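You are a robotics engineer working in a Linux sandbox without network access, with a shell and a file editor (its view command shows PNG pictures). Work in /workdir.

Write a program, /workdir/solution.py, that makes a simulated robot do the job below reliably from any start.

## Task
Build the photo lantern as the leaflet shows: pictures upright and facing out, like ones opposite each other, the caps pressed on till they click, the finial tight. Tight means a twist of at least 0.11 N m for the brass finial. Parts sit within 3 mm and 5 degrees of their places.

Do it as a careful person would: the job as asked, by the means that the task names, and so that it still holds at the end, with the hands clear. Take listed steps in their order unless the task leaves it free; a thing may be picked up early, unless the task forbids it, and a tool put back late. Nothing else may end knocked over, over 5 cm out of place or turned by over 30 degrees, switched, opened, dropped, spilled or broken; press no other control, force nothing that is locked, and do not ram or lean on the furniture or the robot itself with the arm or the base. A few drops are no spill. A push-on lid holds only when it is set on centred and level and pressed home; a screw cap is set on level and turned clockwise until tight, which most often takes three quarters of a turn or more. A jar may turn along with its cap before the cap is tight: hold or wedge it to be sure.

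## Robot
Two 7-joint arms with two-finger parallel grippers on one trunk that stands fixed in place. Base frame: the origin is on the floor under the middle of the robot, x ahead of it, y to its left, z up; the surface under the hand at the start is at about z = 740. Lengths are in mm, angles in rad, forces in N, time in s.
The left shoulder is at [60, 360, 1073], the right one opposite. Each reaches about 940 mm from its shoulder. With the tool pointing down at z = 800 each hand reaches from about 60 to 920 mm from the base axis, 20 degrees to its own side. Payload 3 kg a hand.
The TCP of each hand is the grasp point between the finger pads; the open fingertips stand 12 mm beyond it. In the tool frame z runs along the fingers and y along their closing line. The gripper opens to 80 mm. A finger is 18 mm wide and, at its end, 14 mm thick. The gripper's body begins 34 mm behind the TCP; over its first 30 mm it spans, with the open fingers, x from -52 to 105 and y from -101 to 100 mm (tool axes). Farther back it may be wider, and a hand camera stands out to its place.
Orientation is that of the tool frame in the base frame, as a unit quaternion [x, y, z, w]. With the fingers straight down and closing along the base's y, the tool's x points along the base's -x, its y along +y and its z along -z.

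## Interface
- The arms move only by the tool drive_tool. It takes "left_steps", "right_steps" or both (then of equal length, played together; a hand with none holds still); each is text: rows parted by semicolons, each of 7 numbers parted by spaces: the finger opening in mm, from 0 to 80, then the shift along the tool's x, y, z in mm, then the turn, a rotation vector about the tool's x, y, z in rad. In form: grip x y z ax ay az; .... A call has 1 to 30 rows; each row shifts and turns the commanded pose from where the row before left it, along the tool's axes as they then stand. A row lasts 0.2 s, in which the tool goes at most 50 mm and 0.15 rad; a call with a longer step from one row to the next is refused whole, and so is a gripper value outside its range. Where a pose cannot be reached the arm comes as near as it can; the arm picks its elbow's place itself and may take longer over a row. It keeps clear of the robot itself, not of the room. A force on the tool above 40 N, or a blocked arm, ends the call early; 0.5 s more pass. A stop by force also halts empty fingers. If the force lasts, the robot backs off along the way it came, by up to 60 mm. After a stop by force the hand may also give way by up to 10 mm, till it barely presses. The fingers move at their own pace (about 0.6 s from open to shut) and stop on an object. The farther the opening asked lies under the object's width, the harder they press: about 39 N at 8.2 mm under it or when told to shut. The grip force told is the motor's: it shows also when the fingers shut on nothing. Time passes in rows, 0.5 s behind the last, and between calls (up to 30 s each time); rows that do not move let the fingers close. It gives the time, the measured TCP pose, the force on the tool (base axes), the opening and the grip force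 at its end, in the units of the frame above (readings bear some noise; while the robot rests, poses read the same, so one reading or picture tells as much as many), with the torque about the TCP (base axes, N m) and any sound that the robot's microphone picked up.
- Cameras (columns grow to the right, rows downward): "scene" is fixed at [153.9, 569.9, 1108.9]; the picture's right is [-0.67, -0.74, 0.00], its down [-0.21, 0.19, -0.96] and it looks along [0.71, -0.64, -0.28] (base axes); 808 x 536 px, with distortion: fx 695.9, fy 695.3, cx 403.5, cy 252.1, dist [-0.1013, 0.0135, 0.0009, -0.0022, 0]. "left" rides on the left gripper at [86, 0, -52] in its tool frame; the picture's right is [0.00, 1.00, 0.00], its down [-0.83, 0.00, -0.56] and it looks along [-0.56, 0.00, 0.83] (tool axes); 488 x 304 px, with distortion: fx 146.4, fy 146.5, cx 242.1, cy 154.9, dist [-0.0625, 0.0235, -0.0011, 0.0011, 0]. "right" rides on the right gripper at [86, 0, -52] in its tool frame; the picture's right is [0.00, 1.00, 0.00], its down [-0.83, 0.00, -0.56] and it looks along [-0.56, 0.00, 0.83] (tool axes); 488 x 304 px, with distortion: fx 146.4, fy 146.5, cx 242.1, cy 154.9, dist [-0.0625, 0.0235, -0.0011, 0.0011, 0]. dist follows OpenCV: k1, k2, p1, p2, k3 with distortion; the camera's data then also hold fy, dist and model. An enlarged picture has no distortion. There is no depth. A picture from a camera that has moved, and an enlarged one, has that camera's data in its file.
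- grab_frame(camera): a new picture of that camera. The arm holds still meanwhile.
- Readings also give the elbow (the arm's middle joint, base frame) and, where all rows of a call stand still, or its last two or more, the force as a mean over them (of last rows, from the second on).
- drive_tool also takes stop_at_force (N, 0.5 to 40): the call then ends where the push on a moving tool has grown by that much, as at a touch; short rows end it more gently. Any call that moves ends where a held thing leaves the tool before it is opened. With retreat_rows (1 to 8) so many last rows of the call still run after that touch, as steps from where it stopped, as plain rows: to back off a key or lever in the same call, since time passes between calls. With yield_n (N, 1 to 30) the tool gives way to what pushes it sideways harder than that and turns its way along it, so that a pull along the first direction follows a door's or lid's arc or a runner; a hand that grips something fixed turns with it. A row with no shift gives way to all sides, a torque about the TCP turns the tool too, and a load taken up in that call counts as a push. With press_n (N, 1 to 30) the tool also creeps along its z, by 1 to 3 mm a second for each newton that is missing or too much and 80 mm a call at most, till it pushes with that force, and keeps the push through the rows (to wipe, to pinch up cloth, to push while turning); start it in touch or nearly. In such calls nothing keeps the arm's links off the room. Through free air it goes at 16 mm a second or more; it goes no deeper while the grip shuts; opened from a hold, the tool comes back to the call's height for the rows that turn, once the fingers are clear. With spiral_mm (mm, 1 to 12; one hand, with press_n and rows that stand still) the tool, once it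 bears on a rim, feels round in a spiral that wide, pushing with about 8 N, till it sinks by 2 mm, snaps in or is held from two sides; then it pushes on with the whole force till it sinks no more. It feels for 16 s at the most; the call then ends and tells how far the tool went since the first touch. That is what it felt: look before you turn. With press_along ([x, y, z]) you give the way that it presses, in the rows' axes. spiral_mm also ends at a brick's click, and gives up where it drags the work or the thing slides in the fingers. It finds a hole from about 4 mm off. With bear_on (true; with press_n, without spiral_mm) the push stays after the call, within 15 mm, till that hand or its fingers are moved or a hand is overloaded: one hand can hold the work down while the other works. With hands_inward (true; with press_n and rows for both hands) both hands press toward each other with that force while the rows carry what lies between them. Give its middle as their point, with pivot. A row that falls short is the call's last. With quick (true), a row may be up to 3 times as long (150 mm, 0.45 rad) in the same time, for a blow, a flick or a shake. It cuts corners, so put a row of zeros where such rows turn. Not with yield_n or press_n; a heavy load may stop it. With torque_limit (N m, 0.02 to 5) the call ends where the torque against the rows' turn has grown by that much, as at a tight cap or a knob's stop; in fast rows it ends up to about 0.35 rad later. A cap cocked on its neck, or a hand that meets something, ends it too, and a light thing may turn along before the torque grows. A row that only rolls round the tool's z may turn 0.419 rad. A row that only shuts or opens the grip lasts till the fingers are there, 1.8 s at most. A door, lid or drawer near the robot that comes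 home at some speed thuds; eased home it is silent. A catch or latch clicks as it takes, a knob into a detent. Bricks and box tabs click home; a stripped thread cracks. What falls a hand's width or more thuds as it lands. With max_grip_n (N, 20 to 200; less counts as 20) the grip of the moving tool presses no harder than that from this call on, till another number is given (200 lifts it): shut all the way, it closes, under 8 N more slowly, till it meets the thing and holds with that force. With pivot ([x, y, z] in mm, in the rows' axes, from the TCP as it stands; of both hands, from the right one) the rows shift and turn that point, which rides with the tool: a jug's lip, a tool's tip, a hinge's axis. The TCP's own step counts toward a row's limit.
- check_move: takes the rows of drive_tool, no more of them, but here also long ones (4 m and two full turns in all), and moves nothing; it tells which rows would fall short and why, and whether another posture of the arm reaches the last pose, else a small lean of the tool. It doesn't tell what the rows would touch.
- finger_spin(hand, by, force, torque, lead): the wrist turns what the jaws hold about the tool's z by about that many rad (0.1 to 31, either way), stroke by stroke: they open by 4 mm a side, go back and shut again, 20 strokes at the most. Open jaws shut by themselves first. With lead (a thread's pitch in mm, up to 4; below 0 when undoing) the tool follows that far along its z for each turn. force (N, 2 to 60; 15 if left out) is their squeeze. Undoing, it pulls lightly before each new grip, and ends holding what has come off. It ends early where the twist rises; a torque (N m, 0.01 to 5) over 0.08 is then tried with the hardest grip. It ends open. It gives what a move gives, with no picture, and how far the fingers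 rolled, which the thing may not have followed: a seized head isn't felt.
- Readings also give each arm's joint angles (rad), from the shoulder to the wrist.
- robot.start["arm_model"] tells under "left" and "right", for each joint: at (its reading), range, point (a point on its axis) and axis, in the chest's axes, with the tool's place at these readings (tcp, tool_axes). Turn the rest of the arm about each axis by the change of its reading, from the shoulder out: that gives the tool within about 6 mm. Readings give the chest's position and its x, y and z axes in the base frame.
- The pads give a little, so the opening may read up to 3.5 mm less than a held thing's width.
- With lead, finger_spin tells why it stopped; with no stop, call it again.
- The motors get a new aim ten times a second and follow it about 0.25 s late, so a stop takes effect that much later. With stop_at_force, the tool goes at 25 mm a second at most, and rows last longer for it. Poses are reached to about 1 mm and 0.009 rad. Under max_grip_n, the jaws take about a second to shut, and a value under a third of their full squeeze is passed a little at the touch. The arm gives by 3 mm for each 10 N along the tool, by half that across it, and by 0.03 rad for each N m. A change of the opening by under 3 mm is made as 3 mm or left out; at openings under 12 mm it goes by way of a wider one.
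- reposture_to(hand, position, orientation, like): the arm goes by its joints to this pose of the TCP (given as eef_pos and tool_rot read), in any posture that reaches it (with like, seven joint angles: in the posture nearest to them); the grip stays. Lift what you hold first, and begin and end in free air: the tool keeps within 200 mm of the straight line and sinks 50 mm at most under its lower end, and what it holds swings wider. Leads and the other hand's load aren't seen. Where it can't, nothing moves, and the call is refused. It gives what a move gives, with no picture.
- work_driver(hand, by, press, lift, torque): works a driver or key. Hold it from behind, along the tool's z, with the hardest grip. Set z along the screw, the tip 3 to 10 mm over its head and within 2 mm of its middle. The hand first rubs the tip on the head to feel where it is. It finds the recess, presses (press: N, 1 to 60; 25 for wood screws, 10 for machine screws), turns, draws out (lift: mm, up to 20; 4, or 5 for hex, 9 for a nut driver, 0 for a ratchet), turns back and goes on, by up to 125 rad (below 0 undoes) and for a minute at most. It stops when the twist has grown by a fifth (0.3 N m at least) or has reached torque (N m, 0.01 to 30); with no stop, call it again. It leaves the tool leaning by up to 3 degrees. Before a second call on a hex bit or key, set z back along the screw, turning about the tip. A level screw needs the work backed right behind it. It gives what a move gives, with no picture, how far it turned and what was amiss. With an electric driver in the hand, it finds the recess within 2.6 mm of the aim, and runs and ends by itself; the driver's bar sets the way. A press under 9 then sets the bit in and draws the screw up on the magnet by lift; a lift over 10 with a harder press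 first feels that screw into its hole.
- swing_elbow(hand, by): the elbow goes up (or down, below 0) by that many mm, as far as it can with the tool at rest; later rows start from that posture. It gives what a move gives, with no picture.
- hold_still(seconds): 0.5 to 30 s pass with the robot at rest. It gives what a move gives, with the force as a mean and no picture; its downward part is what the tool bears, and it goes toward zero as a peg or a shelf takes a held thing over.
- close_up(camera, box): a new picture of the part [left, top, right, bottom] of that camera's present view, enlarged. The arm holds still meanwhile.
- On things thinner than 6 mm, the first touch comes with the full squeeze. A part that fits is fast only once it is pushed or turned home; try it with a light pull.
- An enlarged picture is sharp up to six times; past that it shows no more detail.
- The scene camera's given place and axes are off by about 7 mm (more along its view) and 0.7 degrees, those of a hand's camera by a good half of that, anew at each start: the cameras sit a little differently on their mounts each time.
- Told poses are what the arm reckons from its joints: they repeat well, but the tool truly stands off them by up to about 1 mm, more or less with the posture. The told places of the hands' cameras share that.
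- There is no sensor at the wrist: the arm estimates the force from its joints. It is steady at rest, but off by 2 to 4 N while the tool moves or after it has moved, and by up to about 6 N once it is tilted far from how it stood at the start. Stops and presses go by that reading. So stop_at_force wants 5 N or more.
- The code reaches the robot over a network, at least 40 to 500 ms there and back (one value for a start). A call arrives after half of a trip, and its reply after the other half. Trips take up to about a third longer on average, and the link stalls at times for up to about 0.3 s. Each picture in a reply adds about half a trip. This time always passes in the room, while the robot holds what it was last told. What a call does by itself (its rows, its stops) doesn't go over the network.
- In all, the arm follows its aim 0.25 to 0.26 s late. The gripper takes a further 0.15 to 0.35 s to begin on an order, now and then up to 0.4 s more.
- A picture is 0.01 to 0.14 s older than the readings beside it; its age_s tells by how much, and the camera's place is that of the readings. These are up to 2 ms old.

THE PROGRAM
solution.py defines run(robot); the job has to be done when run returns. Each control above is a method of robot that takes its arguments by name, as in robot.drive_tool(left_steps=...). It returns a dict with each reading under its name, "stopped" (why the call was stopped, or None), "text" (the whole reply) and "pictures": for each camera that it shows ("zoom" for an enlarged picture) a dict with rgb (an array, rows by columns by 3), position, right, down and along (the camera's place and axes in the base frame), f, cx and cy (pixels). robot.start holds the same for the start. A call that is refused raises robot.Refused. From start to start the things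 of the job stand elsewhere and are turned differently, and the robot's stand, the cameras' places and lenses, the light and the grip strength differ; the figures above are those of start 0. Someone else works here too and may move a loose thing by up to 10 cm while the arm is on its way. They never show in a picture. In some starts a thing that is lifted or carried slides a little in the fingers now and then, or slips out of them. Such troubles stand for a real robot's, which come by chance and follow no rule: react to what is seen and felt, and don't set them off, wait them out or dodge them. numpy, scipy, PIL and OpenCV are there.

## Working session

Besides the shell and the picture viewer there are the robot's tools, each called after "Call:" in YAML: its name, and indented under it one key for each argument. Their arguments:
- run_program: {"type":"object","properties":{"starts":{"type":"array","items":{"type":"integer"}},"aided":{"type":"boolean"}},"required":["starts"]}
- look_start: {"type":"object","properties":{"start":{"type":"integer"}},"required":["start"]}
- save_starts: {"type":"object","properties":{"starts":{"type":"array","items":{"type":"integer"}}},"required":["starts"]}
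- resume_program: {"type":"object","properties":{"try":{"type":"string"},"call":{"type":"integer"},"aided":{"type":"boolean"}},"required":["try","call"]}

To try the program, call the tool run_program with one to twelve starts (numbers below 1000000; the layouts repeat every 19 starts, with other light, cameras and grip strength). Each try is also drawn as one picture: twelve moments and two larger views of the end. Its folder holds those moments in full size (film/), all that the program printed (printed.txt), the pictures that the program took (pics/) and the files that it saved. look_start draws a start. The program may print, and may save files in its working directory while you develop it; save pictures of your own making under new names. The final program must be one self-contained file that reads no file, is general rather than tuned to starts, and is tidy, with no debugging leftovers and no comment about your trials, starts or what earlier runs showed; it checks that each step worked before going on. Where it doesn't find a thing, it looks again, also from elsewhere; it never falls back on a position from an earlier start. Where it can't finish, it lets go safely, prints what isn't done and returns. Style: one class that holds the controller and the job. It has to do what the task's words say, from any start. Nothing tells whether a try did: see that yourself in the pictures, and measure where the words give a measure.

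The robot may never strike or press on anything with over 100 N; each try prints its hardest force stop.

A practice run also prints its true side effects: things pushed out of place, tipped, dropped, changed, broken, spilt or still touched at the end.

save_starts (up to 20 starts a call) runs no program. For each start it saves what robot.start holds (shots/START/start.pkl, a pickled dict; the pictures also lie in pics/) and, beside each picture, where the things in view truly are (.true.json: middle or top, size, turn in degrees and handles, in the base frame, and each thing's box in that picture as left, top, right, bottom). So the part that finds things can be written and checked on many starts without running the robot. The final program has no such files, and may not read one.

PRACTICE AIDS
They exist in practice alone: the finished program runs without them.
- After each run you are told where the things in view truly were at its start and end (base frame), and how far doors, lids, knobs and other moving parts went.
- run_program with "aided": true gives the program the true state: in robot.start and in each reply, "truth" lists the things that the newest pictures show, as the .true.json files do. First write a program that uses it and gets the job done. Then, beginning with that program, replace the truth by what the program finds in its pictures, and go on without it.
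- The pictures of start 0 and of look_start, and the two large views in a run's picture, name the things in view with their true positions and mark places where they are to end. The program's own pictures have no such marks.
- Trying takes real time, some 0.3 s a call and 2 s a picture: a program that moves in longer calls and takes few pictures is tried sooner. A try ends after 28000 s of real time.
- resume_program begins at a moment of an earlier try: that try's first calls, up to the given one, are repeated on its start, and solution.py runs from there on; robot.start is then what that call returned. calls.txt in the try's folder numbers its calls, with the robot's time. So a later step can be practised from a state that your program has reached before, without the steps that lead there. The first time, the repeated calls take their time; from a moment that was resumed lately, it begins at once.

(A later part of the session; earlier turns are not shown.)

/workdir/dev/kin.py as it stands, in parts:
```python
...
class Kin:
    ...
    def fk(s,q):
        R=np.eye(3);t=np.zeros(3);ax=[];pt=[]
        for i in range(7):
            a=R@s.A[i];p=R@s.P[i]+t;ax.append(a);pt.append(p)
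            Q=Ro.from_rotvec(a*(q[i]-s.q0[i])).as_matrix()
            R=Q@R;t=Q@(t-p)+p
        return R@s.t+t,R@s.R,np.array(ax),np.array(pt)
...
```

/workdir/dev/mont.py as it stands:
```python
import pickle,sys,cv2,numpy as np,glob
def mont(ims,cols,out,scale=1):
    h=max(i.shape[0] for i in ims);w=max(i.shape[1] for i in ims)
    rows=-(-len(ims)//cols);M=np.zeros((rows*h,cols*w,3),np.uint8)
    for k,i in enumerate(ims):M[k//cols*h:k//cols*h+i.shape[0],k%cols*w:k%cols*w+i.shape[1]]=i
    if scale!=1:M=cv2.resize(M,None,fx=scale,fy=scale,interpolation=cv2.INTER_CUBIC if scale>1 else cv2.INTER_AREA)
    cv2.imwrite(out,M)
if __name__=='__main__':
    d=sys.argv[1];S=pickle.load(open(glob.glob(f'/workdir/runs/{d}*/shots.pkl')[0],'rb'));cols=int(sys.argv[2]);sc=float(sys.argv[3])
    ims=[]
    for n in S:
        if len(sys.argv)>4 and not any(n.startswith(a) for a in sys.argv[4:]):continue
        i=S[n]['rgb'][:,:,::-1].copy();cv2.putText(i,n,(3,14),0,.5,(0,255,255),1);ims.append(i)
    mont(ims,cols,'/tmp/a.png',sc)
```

View /tmp/a.png

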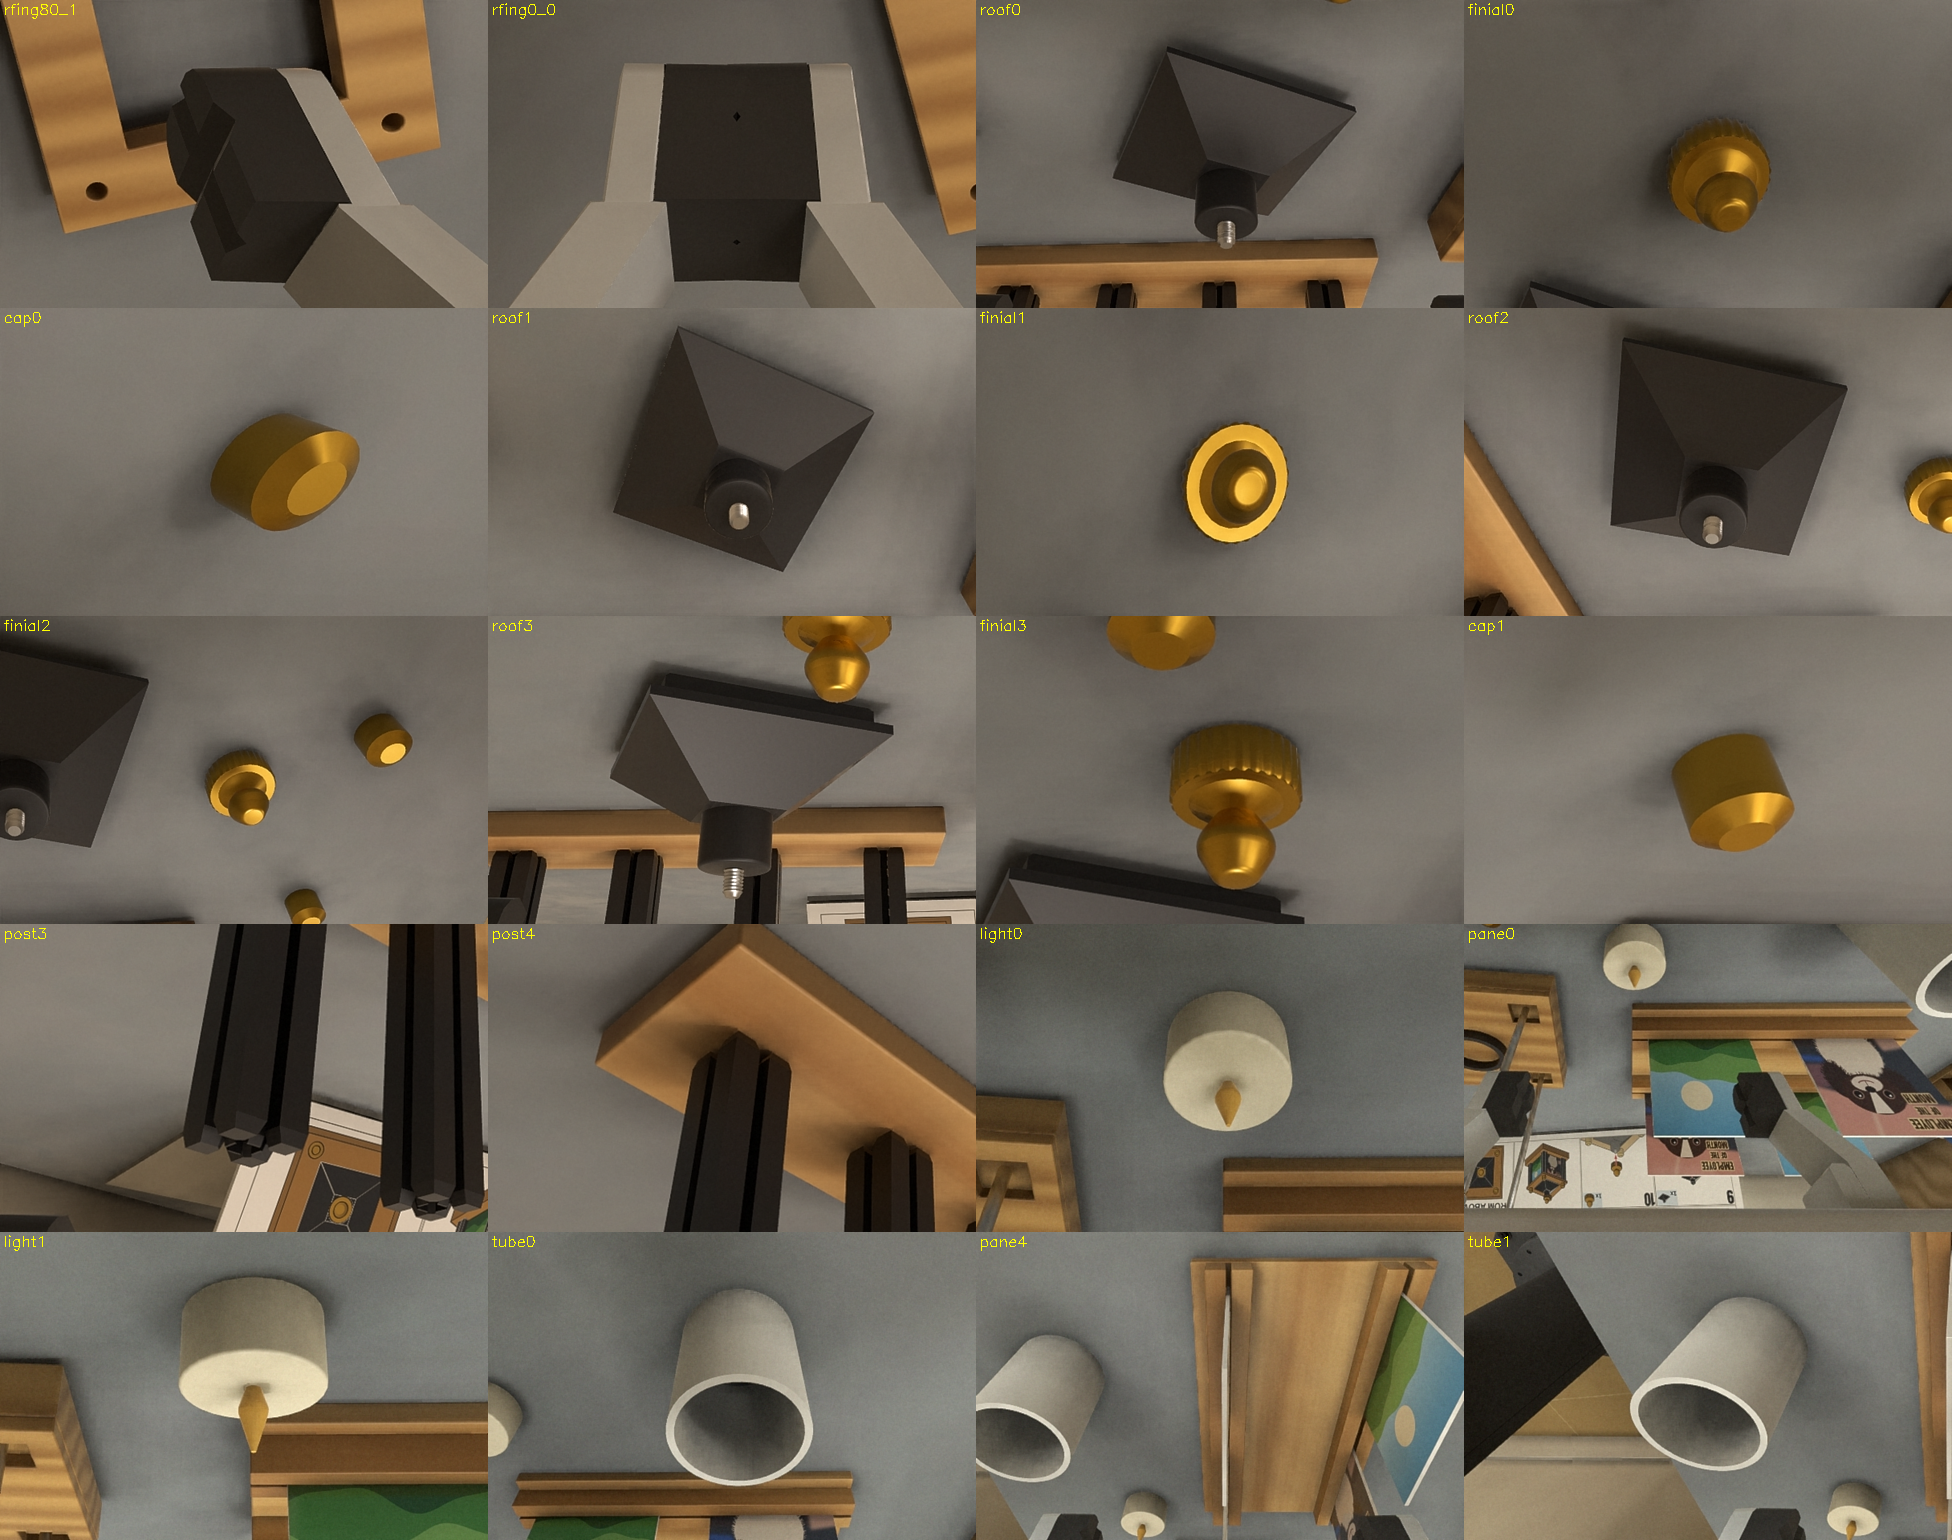

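```bash
cd /workdir; python3 - <<'EOF'
import pickle,numpy as np
from scipy.spatial.transform import Rotation as Ro
np.set_printoptions(precision=2,suppress=True,linewidth=150)
def rel(st,p,h):
    R=Ro.from_quat(st[h+'_tool_rot']).as_matrix();t=np.array(st[h+'_eef_pos'])
    Rc=np.array([p['right'],p['down'],p['along']]).T
    N=Ro.from_matrix(np.array([[0,1,0],[-.8268,0,-.5625],[-.5625,0,.8268]]).T).as_matrix()
    return np.r_[R.T@(p['position']-t),1000*Ro.from_matrix(R.T@Rc@N.T).as_rotvec()]
S=pickle.load(open('runs/006_start0/shots.pkl','rb'))
for h in('right','left'):
    a=np.array([rel(p['state'],p,h) for n,p in S.items() if n.startswith(h[0]+'base') or n.startswith(h[0]+'fing')])
    print(h,a.mean(0),a.std(0))
    a=np.array([rel(d,d['pictures'][h],h) for d in [pickle.load(open(f'shots/{s}/start.pkl','rb')) for s in range(19)]])
    print(h,a.mean(0),a.std(0))
    print(np.array([d['pictures'][h]['dist'].tolist()+[d['pictures'][h][k] for k in('cx','cy','fy')] for d in [pickle.load(open(f'shots/{s}/start.pkl','rb')) for s in range(3)]]))
EOF
cat > dev/p1_geo.py <<'EOF'
"""Builds the photo lantern of the leaflet with two arms and three cameras."""
import itertools
import math
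from types import SimpleNamespace as Record

import cv2
import numpy as np
from scipy import ndimage
from scipy.spatial.transform import Rotation

UP = np.array([0.0, 0.0, 1.0])
DEG = math.pi / 180


# ---------------------------------------------------------------- poses

def pose(at=(0, 0, 0), turn=(0, 0, 0)):
    """4x4 pose from a place and a rotation vector."""
    T = np.eye(4)
    T[:3, :3] = cv2.Rodrigues(np.array(turn, float))[0]
    T[:3, 3] = at
    return T


def upright(x, y, z, yaw=0.0):
    return pose((x, y, z), (0, 0, yaw))


def inv(T):
    U = np.eye(4)
    U[:3, :3] = T[:3, :3].T
    U[:3, 3] = -T[:3, :3].T @ T[:3, 3]
    return U


def place(T, points):
    return np.asarray(points, float) @ T[:3, :3].T + T[:3, 3]


def raised(T, height):
    return pose((0, 0, height)) @ T


def turn_of(T):
    return Rotation.from_matrix(T[:3, :3]).as_rotvec()


def yaw_of(T):
    return math.atan2(T[1, 0], T[0, 0])


def lean_of(T):
    return math.acos(min(1.0, max(-1.0, T[2, 2])))


def gap(A, B):
    """Distance and angle between two poses."""
    D = inv(A) @ B
    return float(np.linalg.norm(D[:3, 3])), float(np.linalg.norm(turn_of(D)))


def wrap(angle, period=2 * math.pi):
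    return (angle + period / 2) % period - period / 2


def unit(v):
    v = np.asarray(v, float)
    return v / np.maximum(np.linalg.norm(v, axis=-1, keepdims=True), 1e-9)


def tool_pose(at, yaw=0.0, tilt=0.0):
    """Fingers down, the camera looking along the heading yaw; tilt swings the fingers ahead."""
    return upright(*at, yaw) @ pose(turn=(0, math.pi - tilt, 0))


# ---------------------------------------------------------------- solids and their edges

DARK, PALE, WARM, PLAIN = (-1, 0, 0), (1, 0, 0), (0, 1, 0), (0, 0, 0)


def loft(profile, tone, square=False, at=(0, 0), depth=None, solid=True, rims=None, sides=None):
    """A round or square body from its (z, half width) profile, with the edges a camera sees.

    rims and sides pick the profile's corners and stretches that show as edges (all by default).
    """
    part = Record(planes=[], cones=[], lines=[], rings=[], walls=[], tone=np.array(tone, np.float32))
    x, y = at

    def corners(z, r):
        return [(x + a * r, y + b * (depth or r), z) for a, b in ((1, 1), (-1, 1), (-1, -1), (1, -1))]

    for i, (z, r) in enumerate(profile):
        if rims is None or i in rims:
            if square:
                c = corners(z, r)
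                part.lines += zip(c, c[1:] + c[:1])
            else:
                part.rings.append((x, y, z, r))
    for i, ((z0, r0), (z1, r1)) in enumerate(zip(profile, profile[1:])):
        if z1 <= z0:
            continue
        if sides is None or i in sides:
            if square:
                part.lines += zip(corners(z0, r0), corners(z1, r1))
            else:
                part.walls.append((x, y, z0, r0, z1, r1))
        if solid:
            k = (r1 - r0) / (z1 - z0)
            r = r0 - k * z0
            ky, ry = (0, depth) if depth else (k, r)
            part.planes.append([(0, 0, -1, -z0), (0, 0, 1, z1), (1, 0, -k, r + x), (-1, 0, -k, r - x),
                                (0, 1, -ky, ry + y), (0, -1, -ky, ry - y)])
            part.cones.append((x, y, 1e3, 0) if square else (x, y, r, k))
    return part


def block(x, y, z, tone=PLAIN, edges=False):
    """A box given by its three spans."""
    shown = None if edges else ()
    return loft([(h, (x[1] - x[0]) / 2) for h in z], tone, True, (sum(x) / 2, sum(y) / 2),
                (y[1] - y[0]) / 2, rims=shown, sides=shown)


def strokes(lines, tone):
    part = loft([], tone)
    part.lines = list(lines)
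    return part


def merge(*parts):
    """One part, of the first one's tone."""
    whole = loft([], parts[0].tone)
    for key in ("planes", "cones", "lines", "rings", "walls"):
        setattr(whole, key, [item for part in parts for item in getattr(part, key)])
    return whole


def blocked(parts, eye, points, margin=0.0, reach=1.0):
    """Whether the rays from eye through points meet the parts before reach (1: at the point)."""
    planes = np.array([p for part in parts for p in part.planes], float).reshape(-1, 6, 4)
    cones = np.array([c for part in parts for c in part.cones], float).reshape(-1, 4)
    ray = points - eye
    room = planes[..., 3] - margin - planes[..., :3] @ eye
    rate = (ray @ planes[..., :3].reshape(-1, 3).T).reshape(len(ray), -1, 6)
    t = room / np.where(np.abs(rate) < 1e-9, 1e-9, rate)
    enter = np.maximum(np.where(rate <= -1e-9, t, 0).max(axis=2), 0)
    leave = np.minimum(np.where(rate > -1e-9, t, reach).min(axis=2), reach)
    off = eye[:2] - cones[:, :2]
    radius = cones[:, 2] - margin + cones[:, 3] * eye[2]
    grow = ray[:, 2:] * cones[:, 3]
    a = (ray[:, :2] ** 2).sum(axis=1)[:, None] - grow ** 2
    b = ray[:, :2] @ off.T - grow * radius
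    c = (off ** 2).sum(axis=1) - radius ** 2
    middle = np.clip(-b / np.where(np.abs(a) < 1e-9, 1e-9, a), enter, np.maximum(enter, leave))
    least = np.min([(a * s + 2 * b) * s + c for s in (enter, middle, leave)], axis=0)
    return ((enter < leave) & (least < 0)).any(axis=1)


def edge_points(part, eye, step):
    """Points and directions along a part's edges and along its round walls' outlines."""
    lines = list(part.lines)
    for x, y, z0, r0, z1, r1 in part.walls:
        away = math.hypot(eye[0] - x, eye[1] - y)
        ratio = (r0 + (r1 - r0) * (eye[2] - z0) / (z1 - z0)) / max(away, 1e-6)
        if abs(ratio) < 1:
            for sign in (1, -1):
                a = math.atan2(eye[1] - y, eye[0] - x) + sign * math.acos(ratio)
                lines.append([(x + r * math.cos(a), y + r * math.sin(a), z) for z, r in ((z0, r0), (z1, r1))])
    points, ways = [np.zeros((0, 3))], [np.zeros((0, 3))]
    for a, b in np.array(lines, float).reshape(-1, 2, 3):
        n = max(1, int(np.linalg.norm(b - a) / step))
        points.append(a + np.outer((np.arange(n) + 0.5) / n, b - a))
        ways.append(np.tile(unit(b - a), (n, 1)))
    for x, y, z, r in part.rings:
        a = np.linspace(0, 2 * math.pi, max(12, int(2 * math.pi * r / step)), endpoint=False)
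        points.append(np.c_[x + r * np.cos(a), y + r * np.sin(a), np.full(len(a), z)])
        ways.append(np.c_[-np.sin(a), np.cos(a), np.zeros(len(a))])
    return np.vstack(points), np.vstack(ways)


def outline(shape, eye, step):
    """A shape's edge points seen from eye, their directions, and the colour step expected across each."""
    found = []
    for part in shape:
        points, ways = edge_points(part, eye, step)
        sight = unit(points - eye)
        across = np.cross(sight, ways)
        keep = np.linalg.norm(across, axis=1) > 0.25
        keep &= ~blocked(shape, eye, points - 0.4 * sight, 0.12) if keep.any() else keep
        points, ways, across = points[keep], ways[keep], unit(across[keep])
        if not len(points):
            continue
        side = np.zeros(len(points))
        keep = np.ones(len(points), bool)
        if part.planes:
            plus, minus, far_plus, far_minus = (blocked([part], eye, points + d * across, reach=9.0)
                                                for d in (0.15, -0.15, 1.2, -1.2))
            side = plus * 1.0 - minus
            keep = (side != 0) | (far_plus & far_minus)
        found.append((points[keep], ways[keep], side[keep, None] * part.tone))
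    if not found:
        return np.zeros((0, 3)), np.zeros((0, 3)), np.zeros((0, 3))
    return tuple(np.vstack(column) for column in zip(*found))


EOF
cat > dev/p3_fit.py <<'EOF'
# ---------------------------------------------------------------- fitting shapes to pictures

def make_view(picture, camera, mount_error=np.eye(4)):
    """An undistorted picture with its camera's pose and its light, warmth and green channels."""
    T = pose(picture["position"])
    T[:3, :3] = Rotation.from_matrix(np.array([picture[k] for k in ("right", "down", "along")]).T).as_matrix()
    rgb = picture["rgb"].astype(np.float32)
    mix = np.array([[1 / 3, 1 / 3, 1 / 3], [0.5, 0, -0.5], [-0.25, 0.5, -0.25]], np.float32)
    return Record(camera=camera, told=T, T=T @ mount_error, f=picture["f"], rgb=rgb,
                  centre=np.array([picture["cx"], picture["cy"]]), size=np.array(rgb.shape[1::-1]),
                  channels=cv2.GaussianBlur(rgb @ mix.T, (0, 0), 0.8))


def project(view, points):
    """Pixels and depths of points in the base frame."""
    local = place(inv(view.T), points)
    depth = local[..., 2]
    return view.centre + view.f * local[..., :2] / np.maximum(depth, 1.0)[..., None], depth


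def sample(image, pixels):
    pixels = pixels.astype(np.float32)
    return cv2.remap(image, pixels[..., 0], pixels[..., 1], cv2.INTER_LINEAR, borderMode=cv2.BORDER_REPLICATE)


def sighting(view, shape, T, moves, others=()):
    """A shape expected at T in a view. moves: (unknown's name, its frame, sign); others may hide it."""
    return Record(view=view, shape=shape, T=T, moves=list(moves), others=list(others))


def moved(s, values):
    T = s.T
    for name, frame, sign in s.moves:
        step = pose(values[name][:3], values[name][3:])
        T = frame @ (step if sign > 0 else inv(step)) @ inv(frame) @ T
    return T


def scan_edges(s, values, radius):
    """How strong an edge the picture shows at each pixel across the shape's expected edges."""
    view, T = s.view, moved(s, values)
    eye = view.T[:3, 3]
    scale = view.f / max(np.linalg.norm(T[:3, 3] - eye), 60.0)
    local, ways, tone = outline(s.shape, place(inv(T), eye), max(0.7, 7 / scale))
    points = place(T, local)
    pixels, depth = project(view, points)
    keep = (depth > 20) & (pixels > 4).all(axis=1) & (pixels < view.size - 5).all(axis=1)
    for shape, U in s.others:
        if keep.any():
            back = inv(U)
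            ends = points[keep] - 2.5 * unit(points[keep] - eye)
            keep[keep] = ~blocked(shape, place(back, eye), place(back, ends), -0.3)
    if keep.sum() < 3:
        return None
    local, points, pixels, depth, tone = local[keep], points[keep], pixels[keep], depth[keep], tone[keep]
    along = unit(project(view, points + 0.1 * ways[keep] @ T[:3, :3].T)[0] - pixels)
    normal = np.c_[-along[:, 1], along[:, 0]]
    reach = np.maximum(radius * view.f / depth, 2.0)
    half = int(min(reach.max(), 120)) + 3
    offsets = np.arange(-half, half + 1)
    line = pixels[:, None] + offsets[None, :, None] * normal[:, None]
    profile = np.mean([sample(view.channels, line + d * along[:, None]) for d in (-2.5, -1.2, 0, 1.2, 2.5)], axis=0)
    slope = np.gradient(profile, axis=1)
    signed = np.maximum((slope * tone[:, None]).sum(axis=2), 0)
    strength = np.where(tone.any(axis=1)[:, None], signed, np.linalg.norm(slope, axis=2))
    return Record(sighting=s, local=local, pixels=pixels, normal=normal, reach=reach, offsets=offsets,
                  strength=strength, scale=view.f / depth, outer=tone.any(axis=1))


def edge_slopes(scan, values, columns):
    """The edges' present offsets in pixels, and how these change with each unknown."""
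    s = scan.sighting
    points = place(moved(s, values), scan.local)
    pixels, depth = project(s.view, points)
    ray = (pixels - s.view.centre) / s.view.f
    push = np.c_[scan.normal, -(scan.normal * ray).sum(axis=1)] @ s.view.T[:3, :3].T * (s.view.f / depth)[:, None]
    J = np.zeros((len(points), 6 * len(columns)))
    for name, frame, sign in s.moves:
        k = 6 * columns.index(name)
        J[:, k:k + 3] += sign * push @ frame[:3, :3]
        J[:, k + 3:k + 6] += sign * np.cross(points - frame[:3, 3], push) @ frame[:3, :3]
    return ((pixels - scan.pixels) * scan.normal).sum(axis=1), J


def pick_edges(scan):
    """For each edge point the offset of the likeliest edge in the picture, and how clear that is."""
    g, rows = scan.strength, np.arange(len(scan.strength))
    peak = (g >= np.roll(g, 1, axis=1)) & (g > np.roll(g, -1, axis=1))
    nearness = scan.offsets / scan.reach[:, None]
    merit = np.where(peak & (np.abs(nearness) <= 1), g / (g + 12) * np.exp(-0.7 * nearness ** 2), 0)
    merit[:, [0, -1]] = 0
    k = np.clip(merit.argmax(axis=1), 1, g.shape[1] - 2)
    before, best, after = g[rows, k - 1], g[rows, k], g[rows, k + 1]
    offset = scan.offsets[k] + np.clip(0.5 * (after - before) / np.maximum(2 * best - before - after, 1e-6), -1, 1)
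    return offset, np.where(merit.max(axis=1) > 0, best ** 2 / (best ** 2 + 3.0 ** 2), 0)


def vote(sightings, values, name, spans, radius):
    """Set one unknown to the point of a grid (spans: axis -> (half width, step)) with most edge support."""
    columns = list(values)
    axes = [np.arange(-int(w / d), int(w / d) + 1) * d for w, d in spans.values()]
    grid = np.array(list(itertools.product(*axes)), np.float32)
    support = np.zeros(len(grid))
    for s in sightings:
        scan = scan_edges(s, values, radius)
        if scan is None:
            continue
        J = edge_slopes(scan, values, columns)[1][:, [6 * columns.index(name) + axis for axis in spans]]
        blur = 0.4 * np.abs(J * [d for _, d in spans.values()]).max(axis=1).mean()
        clear = ndimage.maximum_filter1d(scan.strength / (scan.strength + 8), 1 + 2 * int(blur), axis=1)
        clear = ndimage.gaussian_filter1d(clear, max(blur, 0.7), axis=1)
        some = np.arange(0, len(J), 1 + len(J) // 400)
        k = np.clip(np.rint(grid @ J[some].T).astype(int) - scan.offsets[0], 0, len(scan.offsets) - 1)
        support += clear[some, k].sum(axis=1) * len(J) / len(some)
    values[name][list(spans)] += grid[support.argmax()]


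def refine(sightings, values, spreads, radii):
    """Robust least squares of the unknowns (six numbers each, with these prior spreads) on the edges.

    Leaves in each sighting how many edge points it has and what share of them the picture bears out.
    """
    columns = list(values)
    spread = np.maximum(np.concatenate([spreads[name] for name in columns]), 1e-7)
    x = np.concatenate([values[name] for name in columns])
    H = np.eye(len(x))
    for radius in radii:
        scans = [scan for scan in (scan_edges(s, values, radius) for s in sightings) if scan is not None]
        picks = [pick_edges(scan) for scan in scans]
        for s in sightings:
            s.count, s.share = 0, 0.0
        for tolerance in (0.5, 0.3, 0.2):
            H, g = np.eye(len(x)), -x / spread
            for scan, (offset, clarity) in zip(scans, picks):
                now, J = edge_slopes(scan, values, columns)
                miss = offset - now
                weight = clarity / (1 + (miss / np.maximum(tolerance * scan.reach, 0.6)) ** 2) / 2.0 ** 2
                J = J * spread
                H += J.T @ (J * weight[:, None])
                g += J.T @ (miss * weight)
                good = (np.abs(miss) < np.maximum(0.4 * scan.scale, 1.0)) & (clarity > 0.3)
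                counted = scan.outer if scan.outer.sum() >= 10 else np.ones(len(good), bool)
                scan.sighting.count, scan.sighting.share = int(counted.sum()), float(good[counted].mean())
            x = x + np.linalg.solve(H, g) * spread
            values.update({name: x[6 * i:6 * i + 6].copy() for i, name in enumerate(columns)})
    doubt = np.sqrt(np.diag(np.linalg.inv(H))) * spread
    return {name: doubt[6 * i:6 * i + 6] for i, name in enumerate(columns)}


def support_of(sightings):
    total = sum(s.count for s in sightings)
    return sum(s.count * s.share for s in sightings) / total if total >= 12 else 0.0


EOF
cat > dev/off.py <<'EOF'
import pickle,glob,sys
for f in('p1_geo','p2_shapes','p3_fit'):exec(open(f'/workdir/dev/{f}.py').read())
from mont import mont
np.set_printoptions(precision=2,suppress=True,linewidth=160)
def shots(n):return pickle.load(open(glob.glob(f'/workdir/runs/{n}*/shots.pkl')[0],'rb'))
def draw(view,items,scale=2,name=''):
    im=cv2.resize(view.rgb[:,:,::-1].astype(np.uint8),None,fx=scale,fy=scale,interpolation=cv2.INTER_CUBIC)
    for shape,T in items:
        eye=view.T[:3,3];sc=view.f/np.linalg.norm(T[:3,3]-eye)
        P,W,tone=outline(shape,place(inv(T),eye),max(.4,5/sc))
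        if len(P)==0:continue
        px,d=project(view,place(T,P))
        for p,t,dd in zip(px,tone,d):
            if dd>10 and abs(p).max()<5000:cv2.circle(im,tuple(np.rint(((p+.5)*scale-.5)*8).astype(int)),7,(0,255,0) if t.any() else (255,0,255),-1,cv2.LINE_AA,3)
    cv2.putText(im,name,(3,14),0,.5,(0,255,255),1)
    return im
def fitdims(make,dims,obs,radii=(2,1,.6,.5),free=None):
    """obs: list of (view,T); fits shape dims and nothing else"""
    dims=dict(dims);keys=free or list(dims)
    for rad in radii:
        Js=[];ms=[];ws=[]
        for view,T,*oth in obs:
            s=sighting(view,make(dims),T,[],oth[0] if oth else ());sc=scan_edges(s,{},rad)
            if sc is None:continue
            off,cl=pick_edges(sc);eye=place(inv(T),view.T[:3,3]);J=[]
            from scipy.spatial import cKDTree
            for k in keys:
                P,W=map(np.vstack,zip(*[edge_points(p,eye,.1) for p in make({**dims,k:dims[k]+.05})]))
                i=cKDTree(P).query(sc.local)[1];d=P[i]-sc.local;d-=(d*W[i]).sum(1)[:,None]*W[i]
                J.append(((project(view,place(T,sc.local+d))[0]-sc.pixels)*sc.normal).sum(1)/.05)
            Js.append(np.array(J).T);ms.append(off);ws.append(np.c_[cl,sc.reach])
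        J=np.vstack(Js);m=np.concatenate(ms);w=np.vstack(ws);x=np.zeros(len(keys))
        for t in(.5,.3,.2):
            W=w[:,0]/(1+((m-J@x)/np.maximum(t*w[:,1],.6))**2)
            x=np.linalg.solve(J.T@(J*W[:,None])+np.eye(len(keys))*3,J.T@(m*W))
        for k,v in zip(keys,x):dims[k]+=v
    return {k:round(float(v),2) for k,v in dims.items()}
EOF
touch dev/p2_shapes.py
cat > /tmp/t1.py <<'EOF'
import sys;sys.path.insert(0,'/workdir/dev')
exec(open('/workdir/dev/off.py').read())
S=shots('006')
def mk(d):
    c=[(a*d['p'],b*d['p']) for a in(1,-1) for b in(1,-1)]
    return [merge(loft([(0,d['w']),(d['h'],d['w'])],WARM,True,rims=[1]),*[loft([(d['h'],d['pk'])],WARM,True,at=a) for a in c]),
      merge(loft([(d['h'],d['ro']),(d['rh'],d['ro'])],DARK),loft([(d['rh'],d['ri'])],DARK)),
      *[loft([(d['h'],d['rr']),(126,d['rr']),(128,d['rr']-1)],PLAIN,at=a,rims=[2],sides=[0]) for a in c]]
D=dict(w=64,h=22,p=46,pk=10,ro=24,ri=20,rh=29,rr=2.5)
B=upright(760,23,740,-4*DEG)
if __name__=='__main__':
  V={n:make_view(p,n[0]) for n,p in S.items()}
  mont([draw(V[n],[(mk(D),B)],1,n) for n in['rbase0','rbase1','rbase2','rbase3','lbase0','lbase3']],3,'/tmp/a.png')
EOF
python3 /tmp/t1.py
```

```text
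right [ 85.18   0.11 -52.38  -0.89  -0.15  -1.17] [0.27 0.85 0.34 0.3  1.14 0.3 ]
right [ 86.52  -0.27 -52.47  -0.23   0.33  -0.28] [0.81 0.85 0.11 1.28 1.16 0.93]
[[ -0.06   0.02  -0.     0.     0.   242.1  154.9  146.5 ]
 [ -0.06   0.02  -0.     0.     0.   242.1  154.9  146.5 ]
 [ -0.06   0.02  -0.     0.     0.   242.1  154.9  146.5 ]]
left [ 85.81  -0.37 -52.02  -0.87  -0.22  -0.64] [0.27 0.52 0.18 0.69 0.61 1.08]
left [ 86.56  -0.02 -52.11  -0.25   0.14  -0.39] [0.61 0.53 0.13 1.25 0.75 0.92]
[[ -0.06   0.02  -0.     0.     0.   242.1  154.9  146.5 ]
 [ -0.06   0.02  -0.     0.     0.   242.1  154.9  146.5 ]
 [ -0.06   0.02  -0.     0.     0.   242.1  154.9  146.5 ]]
```

View /tmp/a.png

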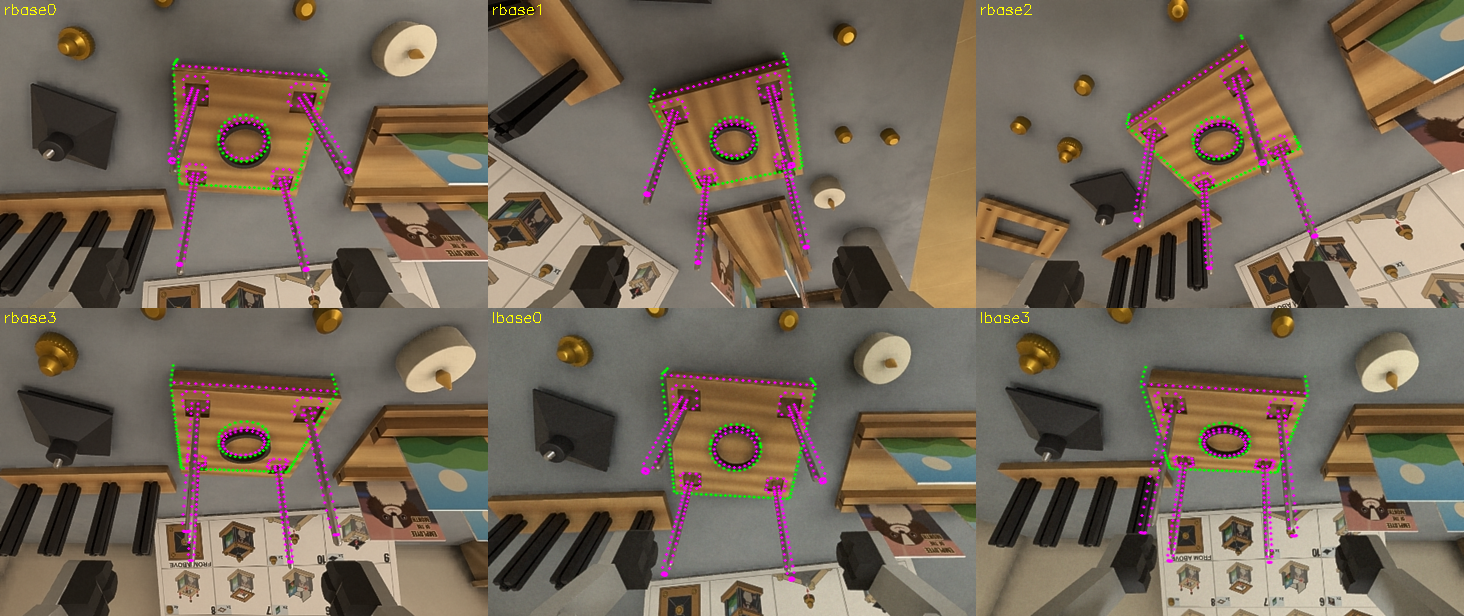

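```bash
cd /workdir; cat > /tmp/t2.py <<'EOF'
import sys;sys.path.insert(0,'/workdir/dev')
exec(open('/workdir/dev/off.py').read())
from kin import Kin
S=shots('006');st0=pickle.load(open('/workdir/shots/0/start.pkl','rb'))
N=pose((86,0,-52));N[:3,:3]=Rotation.from_matrix(np.array([[0,1,0],[-.8268,0,-.5625],[-.5625,0,.8268]]).T).as_matrix()
last=None
for n,p in S.items():
    if n.startswith('scene'):continue
    st=p['state'];h=min(('left','right'),key=lambda h:np.linalg.norm(np.array(st[h+'_eef_pos'])-p['position']))
    if st['t']==last:continue
    last=st['t']
    C=make_view(p,h).told@inv(N)
    k=Kin(st0['arm_model'][h],(0,0,0));t,R,_,_=k.fk(st[h+'_joint angles']);t=np.array(st['chest axes']).T@t+st['chest position']
    print(f'{n:12}',np.array(st[h+'_eef_pos']),'cam-tcp',C[:3,3]-st[h+'_eef_pos'],'fk-tcp',t-st[h+'_eef_pos'])
EOF
python3 /tmp/t2.py
```

```text
rbase0       [719.7   9.6 920. ] cam-tcp [1.09 0.36 0.69] fk-tcp [-0.24 -0.76 -0.91]
rbase1       [739.6 -39.4 930.6] cam-tcp [1.31 0.15 0.53] fk-tcp [0.12 0.29 0.03]
rbase2       [690.3  39.6 929.6] cam-tcp [1.21 0.59 0.37] fk-tcp [ 0.22 -0.18  0.22]
rbase3       [660.6  -0.4 900.3] cam-tcp [1.02 0.73 0.25] fk-tcp [ 0.18 -0.19 -0.27]
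rfing80_1    [ 659.9 -419.7  880.6] cam-tcp [1.19 0.01 0.59] fk-tcp [ 0.41  0.03 -0.13]
rfing40_1    [ 659.9 -419.7  880.6] cam-tcp [1.18 0.01 0.58] fk-tcp [ 0.41  0.03 -0.13]
rfing0_0     [ 659.4 -420.9  880.5] cam-tcp [0.77 0.5  0.78] fk-tcp [-0.01  0.1  -0.23]
frame0       [ 729.9 -317.   840.4] cam-tcp [0.9  0.4  0.47] fk-tcp [ 0.11  0.09 -0.14]
frame1       [ 669.8 -317.1  839.6] cam-tcp [1.07 0.35 0.11] fk-tcp [ 0.58 -0.18  0.67]
frame2       [ 718.4 -299.8  849.5] cam-tcp [ 1.25 -0.25  0.6 ] fk-tcp [ 0.19 -0.11  0.31]
roof0        [ 699.5 -146.8  850.1] cam-tcp [0.92 0.21 0.37] fk-tcp [-0.19  0.44  0.21]
roof1        [ 754.5 -149.8  900. ] cam-tcp [0.92 0.41 0.61] fk-tcp [ 0.74 -0.57  0.59]
roof2        [ 740.5 -159.9  900.2] cam-tcp [ 1.33 -0.04  0.64] fk-tcp [ 0.02  0.34 -0.14]
roof3        [ 630.3 -117.8  829.1] cam-tcp [0.89 0.53 0.36] fk-tcp [ 0.37 -0.85  0.36]
post0        [ 829.3 -205.9  890.8] cam-tcp [0.93 0.41 0.35] fk-tcp [0.4  0.22 0.34]
post3        [ 800.1 -290.1  890.2] cam-tcp [1.11 0.36 0.42] fk-tcp [ 0.13 -0.82  0.06]
lbase0       [719.6  30.9 919.8] cam-tcp [ 0.39 -0.5  -0.02] fk-tcp [-0.74 -1.4  -0.08]
lbase1       [740.1  79.5 930.1] cam-tcp [0.73 0.09 0.01] fk-tcp [0.87 1.02 0.14]
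lbase2       [690.2  -0.1 929.5] cam-tcp [ 0.32 -0.76  0.06] fk-tcp [-0.24 -1.07  0.19]
lbase3       [659.7  40.3 899.6] cam-tcp [ 0.4  -0.47 -0.01] fk-tcp [0.14 0.05 0.13]
light0       [669.8 145.7 850.9] cam-tcp [ 0.25 -0.44  0.15] fk-tcp [0.42 0.02 0.63]
light1       [619.7 146.9 829.9] cam-tcp [ 0.48 -0.22 -0.17] fk-tcp [0.81 0.63 0.4 ]
tube0        [630.1 288.  890. ] cam-tcp [ 0.48 -0.14 -0.09] fk-tcp [-0.19  0.34 -0.24]
pane2        [730.3 260.1 890.1] cam-tcp [ 0.07 -0.14 -0.07] fk-tcp [0.17 0.68 0.36]
pane4        [746.7 320.8 890.3] cam-tcp [ 0.86 -0.06 -0.1 ] fk-tcp [-0.2   0.22 -0.11]
lfing80_1    [620.5 400.3 899.1] cam-tcp [ 0.47 -0.29  0.39] fk-tcp [-0.03  0.2  -0.17]
lfing40_1    [620.5 400.3 899.1] cam-tcp [ 0.47 -0.29  0.39] fk-tcp [-0.03  0.2  -0.17]
lfing0_0     [620.4 400.2 899.5] cam-tcp [ 0.47 -0.23  0.3 ] fk-tcp [ 0.06 -0.33 -0.56]
```

```bash
cd /workdir; cat > /tmp/t3.py <<'EOF'
exec(open('/tmp/t1.py').read().split("if __name__")[0])
import time
V={n:make_view(p,n[0]) for n,p in S.items() if 'base' in n or n in('scene0','scene1','scene2','scene3')}
groups={}
for n in V:groups.setdefault('scene' if n[0]=='s' else n[:6],[]).append(n)
# free pose per group first
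P={}
t=time.time()
for g,ns in groups.items():
    v0=V[ns[0]];val={'c':np.zeros(6),'b':np.zeros(6)}
    sg=[sighting(V[n],mk(D),B,[('b',B,1),('c',v0.T,-1)]) for n in ns]
    w=20 if g=='scene' else 8
    vote(sg[:1],val,'c',{0:(w,1),1:(w,1)},w*1.5)
    sp={'c':np.array([4,4,6,.01,.01,.01]),'b':np.zeros(6)}
    refine(sg[:1],val,sp,[4,3,2]);refine(sg,val,sp,[3,2,1.5,1]);P[g]=(sg,val,sp)
print(time.time()-t)
for it in range(4):
    D=fitdims(mk,D,[(s.view,moved(s,val)) for sg,val,sp in P.values() for s in sg],[2,1] if it==0 else [.7],[k for k in D if k!='w'])
    for g,(sg,val,sp) in P.items():
        for s in sg:s.shape=mk(D)
        refine(sg,val,sp,[1,.7])
    print(D)
for g,(sg,val,sp) in P.items():print(g,val['c']*[1,1,1,1e3,1e3,1e3],support_of(sg))
pickle.dump({g:(sg[0].view.told,sg[0].view.told@pose(val['c'][:3],val['c'][3:])) for g,(sg,val,sp) in P.items()},open('/tmp/cams.pkl','wb'))
mont([draw(s.view,[(s.shape,moved(s,val))],1) for g,ii in(('rbase3',(0,3,5)),('scene',(1,3))) for sg,val,sp in[P[g]] for s in[sg[i] for i in ii]],3,'/tmp/a.png',.8)
EOF
python3 /tmp/t3.py
```

```text
2.767442226409912
{'w': 64.0, 'h': 21.85, 'p': 45.94, 'pk': 9.97, 'ro': 24.33, 'ri': 20.07, 'rh': 29.15, 'rr': 2.49}
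{'w': 64.0, 'h': 21.9, 'p': 45.91, 'pk': 9.99, 'ro': 24.36, 'ri': 20.09, 'rh': 29.13, 'rr': 2.49}
{'w': 64.0, 'h': 21.94, 'p': 45.89, 'pk': 9.98, 'ro': 24.36, 'ri': 20.09, 'rh': 29.12, 'rr': 2.49}
{'w': 64.0, 'h': 21.96, 'p': 45.87, 'pk': 9.97, 'ro': 24.36, 'ri': 20.09, 'rh': 29.12, 'rr': 2.49}
rbase0 [-0.95 -5.95  1.8   3.9  -0.49 -7.2 ] 0.6309523809523809
rbase1 [-0.14 -5.51  1.68  5.56  1.   -5.89] 0.5997854077253219
rbase2 [-2.02 -4.98  1.65  5.17 -0.18 -7.55] 0.7266187050359713
rbase3 [-1.73 -5.39  0.92  6.02  0.89 -6.44] 0.6686046511627907
lbase0 [ 2.07 -2.05  0.25  1.58 -2.27  4.21] 0.23687281213535588
lbase1 [-4.85 -0.84 -1.93 -0.49  5.45 -3.94] 0.4813233724653148
lbase2 [-2.69  1.64 -2.95  5.54 -0.04  6.57] 0.39460154241645246
lbase3 [  1.34  -7.41  -1.01 -22.98  -1.01  -6.39] 0.5616850551654965
scene [  8.23 -10.08 -19.08  -0.17 -17.67   9.81] 0.9177489177489178
```

View /tmp/a.png

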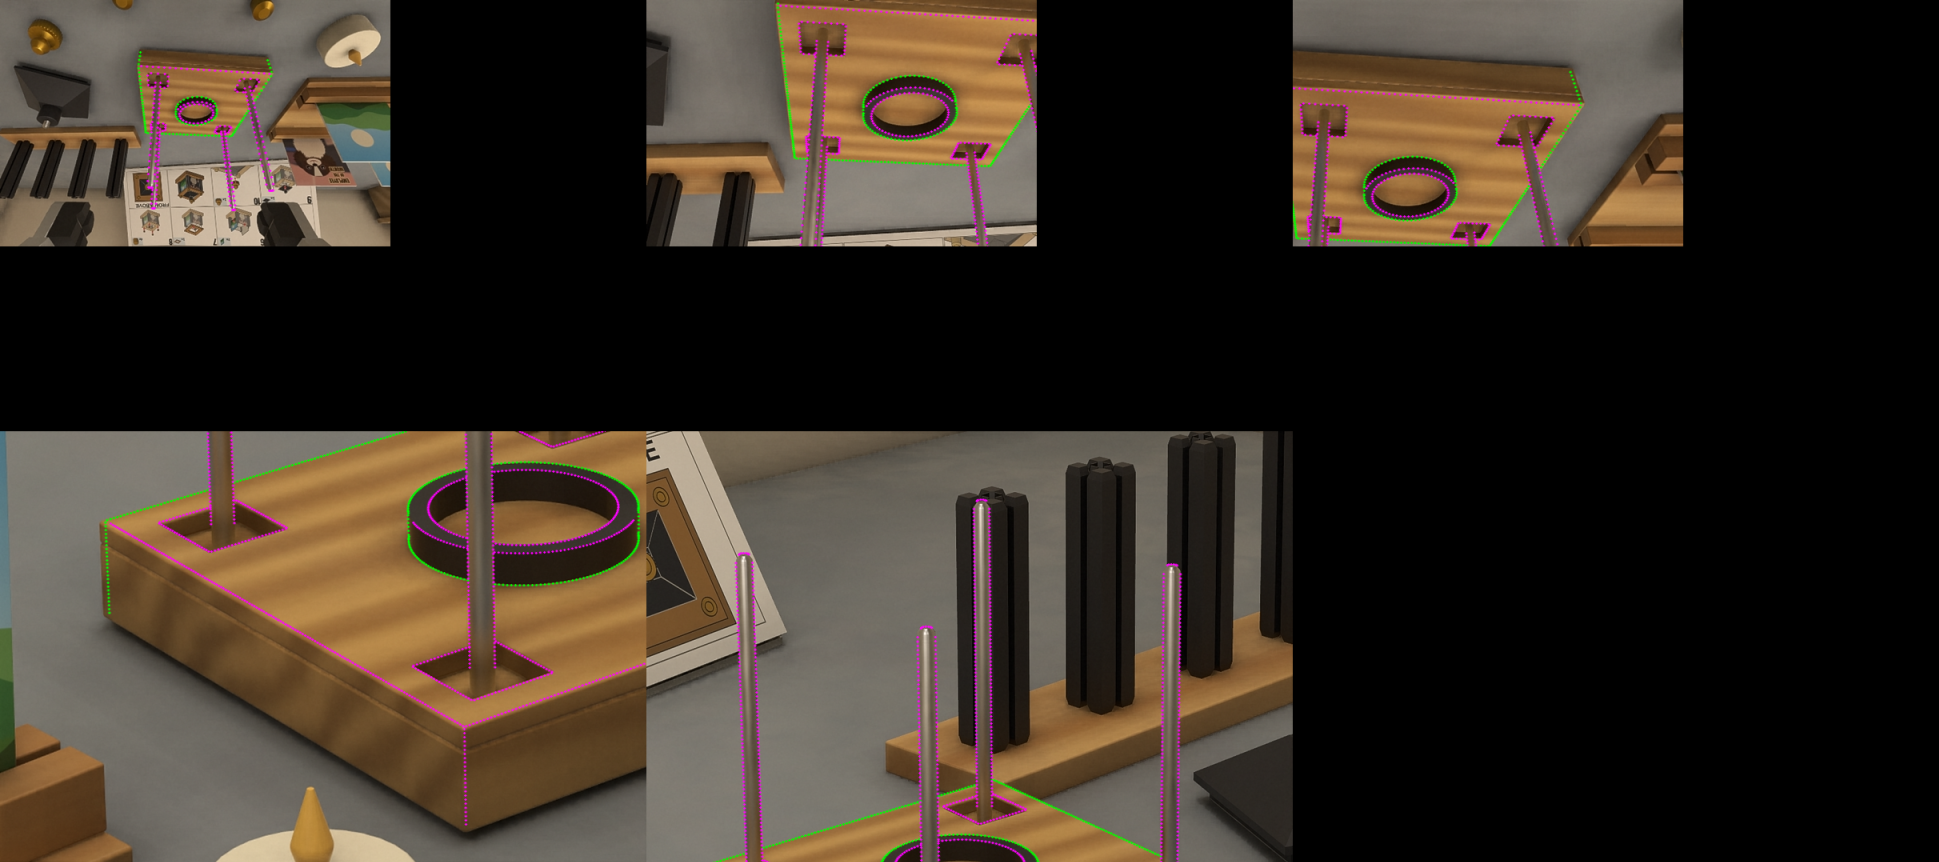

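```bash
cd /workdir; cat > /tmp/t4.py <<'EOF'
exec(open('/tmp/t1.py').read().split("if __name__")[0])
def mk(d):
    c=[(a*d['p'],b*d['p']) for a in(1,-1) for b in(1,-1)]
    return [merge(loft([(2,d['w']),(d['h'],d['w'])],WARM,True,rims=[1]),*[loft([(d['h'],d['pk'])],WARM,True,at=a) for a in c]),
      merge(loft([(d['h'],d['ro']),(d['rh'],d['ro'])],DARK),loft([(d['rh'],d['ri'])],DARK)),
      *[loft([(d['h'],d['rr']),(d['top']-1.5,d['rr']),(d['top'],d['rr']-1)],PLAIN,at=a,rims=[2],sides=[0]) for a in c]]
D={'w': 64.3, 'h': 22, 'p': 46, 'pk': 10, 'ro': 24.4, 'ri': 20.1, 'rh': 29.1, 'rr': 2.5,'top':128}
V={n:make_view(p,n[0]) for n,p in S.items() if 'base' in n or n in('scene0','scene1','scene2','scene3')}
N=pose((86,0,-52));N[:3,:3]=Rotation.from_matrix(np.array([[0,1,0],[-.8268,0,-.5625],[-.5625,0,.8268]]).T).as_matrix()
if len(sys.argv)>1:
    for n,v in V.items():
        if n[0]!='s':
            T=v.told@inv(N);T[:3,3]=S[n]['state'][{'r':'right','l':'left'}[n[0]]+'_eef_pos'];v.T=v.told=T@N
groups={}
for n in V:groups.setdefault('scene' if n[0]=='s' else n[:6],[]).append(n)
val={'b':np.zeros(6),'r':np.array([-1,-5.5,1.5,.005,0,-.007]),'l':np.zeros(6),'s':np.array([8.23,-10.08,-19.08,0,-.01767,.00981])}
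sp={'b':np.array([1,1,.01,1e-5,1e-5,.02]),'r':np.array([4,4,6,.01,.01,.01]),'l':np.array([4,4,6,.01,.01,.01]),'s':np.array([10,10,20,.02,.02,.02])}
G={}
for g,ns in groups.items():
    v0=V[ns[0]];val[g]=np.zeros(6);sp[g]=np.array([.3,.3,.3,.0007,.0007,.0007]) if g!='scene' else np.zeros(6)
    G[g]=[sighting(V[n],mk(D),B,[('b',B,1),(g,pose((v0.T@inv(N))[:3,3]),-1),(n[0],v0.T,-1)]) for n in ns]
L=[G[g][0] for g in G if g[0]=='l']
vote(L,val,'l',{0:(6,1),1:(6,1),2:(6,1)},10);print(val['l'])
refine(L,val,sp,[3,2,1.5]);print(val['l'])
A=[s for g in G for s in G[g]]
refine(A,val,sp,[2,1.5,1])
for it in range(4):
    D=fitdims(mk,D,[(s.view,moved(s,val)) for s in A],[.8],[k for k in D if k!='p'])
    for s in A:s.shape=mk(D)
    refine(A,val,sp,[.8])
print(D)
for g in val:print(g,val[g]*[1,1,1,1e3,1e3,1e3],round(support_of(G[g]),2) if g in G else '')
if len(sys.argv)==1:pickle.dump(val,open('/tmp/val.pkl','wb'))
EOF
python3 /tmp/t4.py; python3 /tmp/t4.py tcp | tail -13
```

```text
[ 0. -1. -6.  0.  0.  0.]
[ -1.28  -0.29 -11.55  -0.     0.    -0.  ]
{'w': 65.22, 'h': 21.9, 'p': 46.0, 'pk': 10.03, 'ro': 24.42, 'ri': 20.14, 'rh': 29.18, 'rr': 2.51, 'top': 127.93}
b [ 1.44 -0.7  -0.    0.    0.   -6.97] 
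r [-0.23 -1.33 -1.67 -1.06 -4.85  0.63] 
l [ -2.02   0.18 -12.55  -1.28   3.74  -5.12] 
s [ 16.03   5.48  18.59   3.44 -20.65  -8.33] 
rbase0 [-0.53  0.27 -0.31 -0.05  0.45 -0.87] 0.32
rbase1 [-0.73  0.18 -0.11 -0.01  0.29  0.4 ] 0.13
rbase2 [-0.51 -0.22  0.63 -0.12  0.03  1.13] 0.26
rbase3 [ 0.79 -0.53  0.09 -0.05 -0.52 -0.75] 0.24
lbase0 [ 0.37 -0.18 -0.12 -0.16 -0.34 -0.13] 0.99
lbase1 [ 0.21  0.61  0.08  0.05 -0.87  0.24] 0.98
lbase2 [ 0.35 -0.15  0.06 -0.31 -0.23 -0.33] 0.98
lbase3 [-0.06  0.1  -0.05 -0.34  0.57  0.13] 0.97
scene [-0. -0. -0. -0. -0.  0.] 0.05
b [-0.13 -0.12 -0.    0.    0.   -6.69] 
r [-0.19 -1.8  -3.71 -1.87 -3.32 -0.97] 
l [ -1.92  -0.53 -13.32  -1.28   3.94  -5.33] 
s [ 17.23   5.72  16.6    3.25 -21.47  -8.23] 
rbase0 [-0.66  0.15  0.11  0.1   0.38  0.05] 0.29
rbase1 [-0.2  -0.56 -0.11 -0.42  0.26 -0.07] 0.23
rbase2 [ 0.02 -0.2   0.22 -0.12 -0.04  0.21] 0.26
rbase3 [ 1.07 -0.    0.23 -0.08 -0.76 -0.26] 0.23
lbase0 [ 0.26 -0.14 -0.28 -0.13 -0.19 -0.12] 0.99
lbase1 [-0.35  0.34  0.02 -0.04 -0.63  0.15] 0.98
lbase2 [ 0.05  0.29  0.06 -0.16 -0.08 -0.25] 0.98
lbase3 [-0.16  0.16  0.18 -0.33  0.4   0.16] 0.96
scene [-0. -0. -0. -0. -0.  0.] 0.04
```

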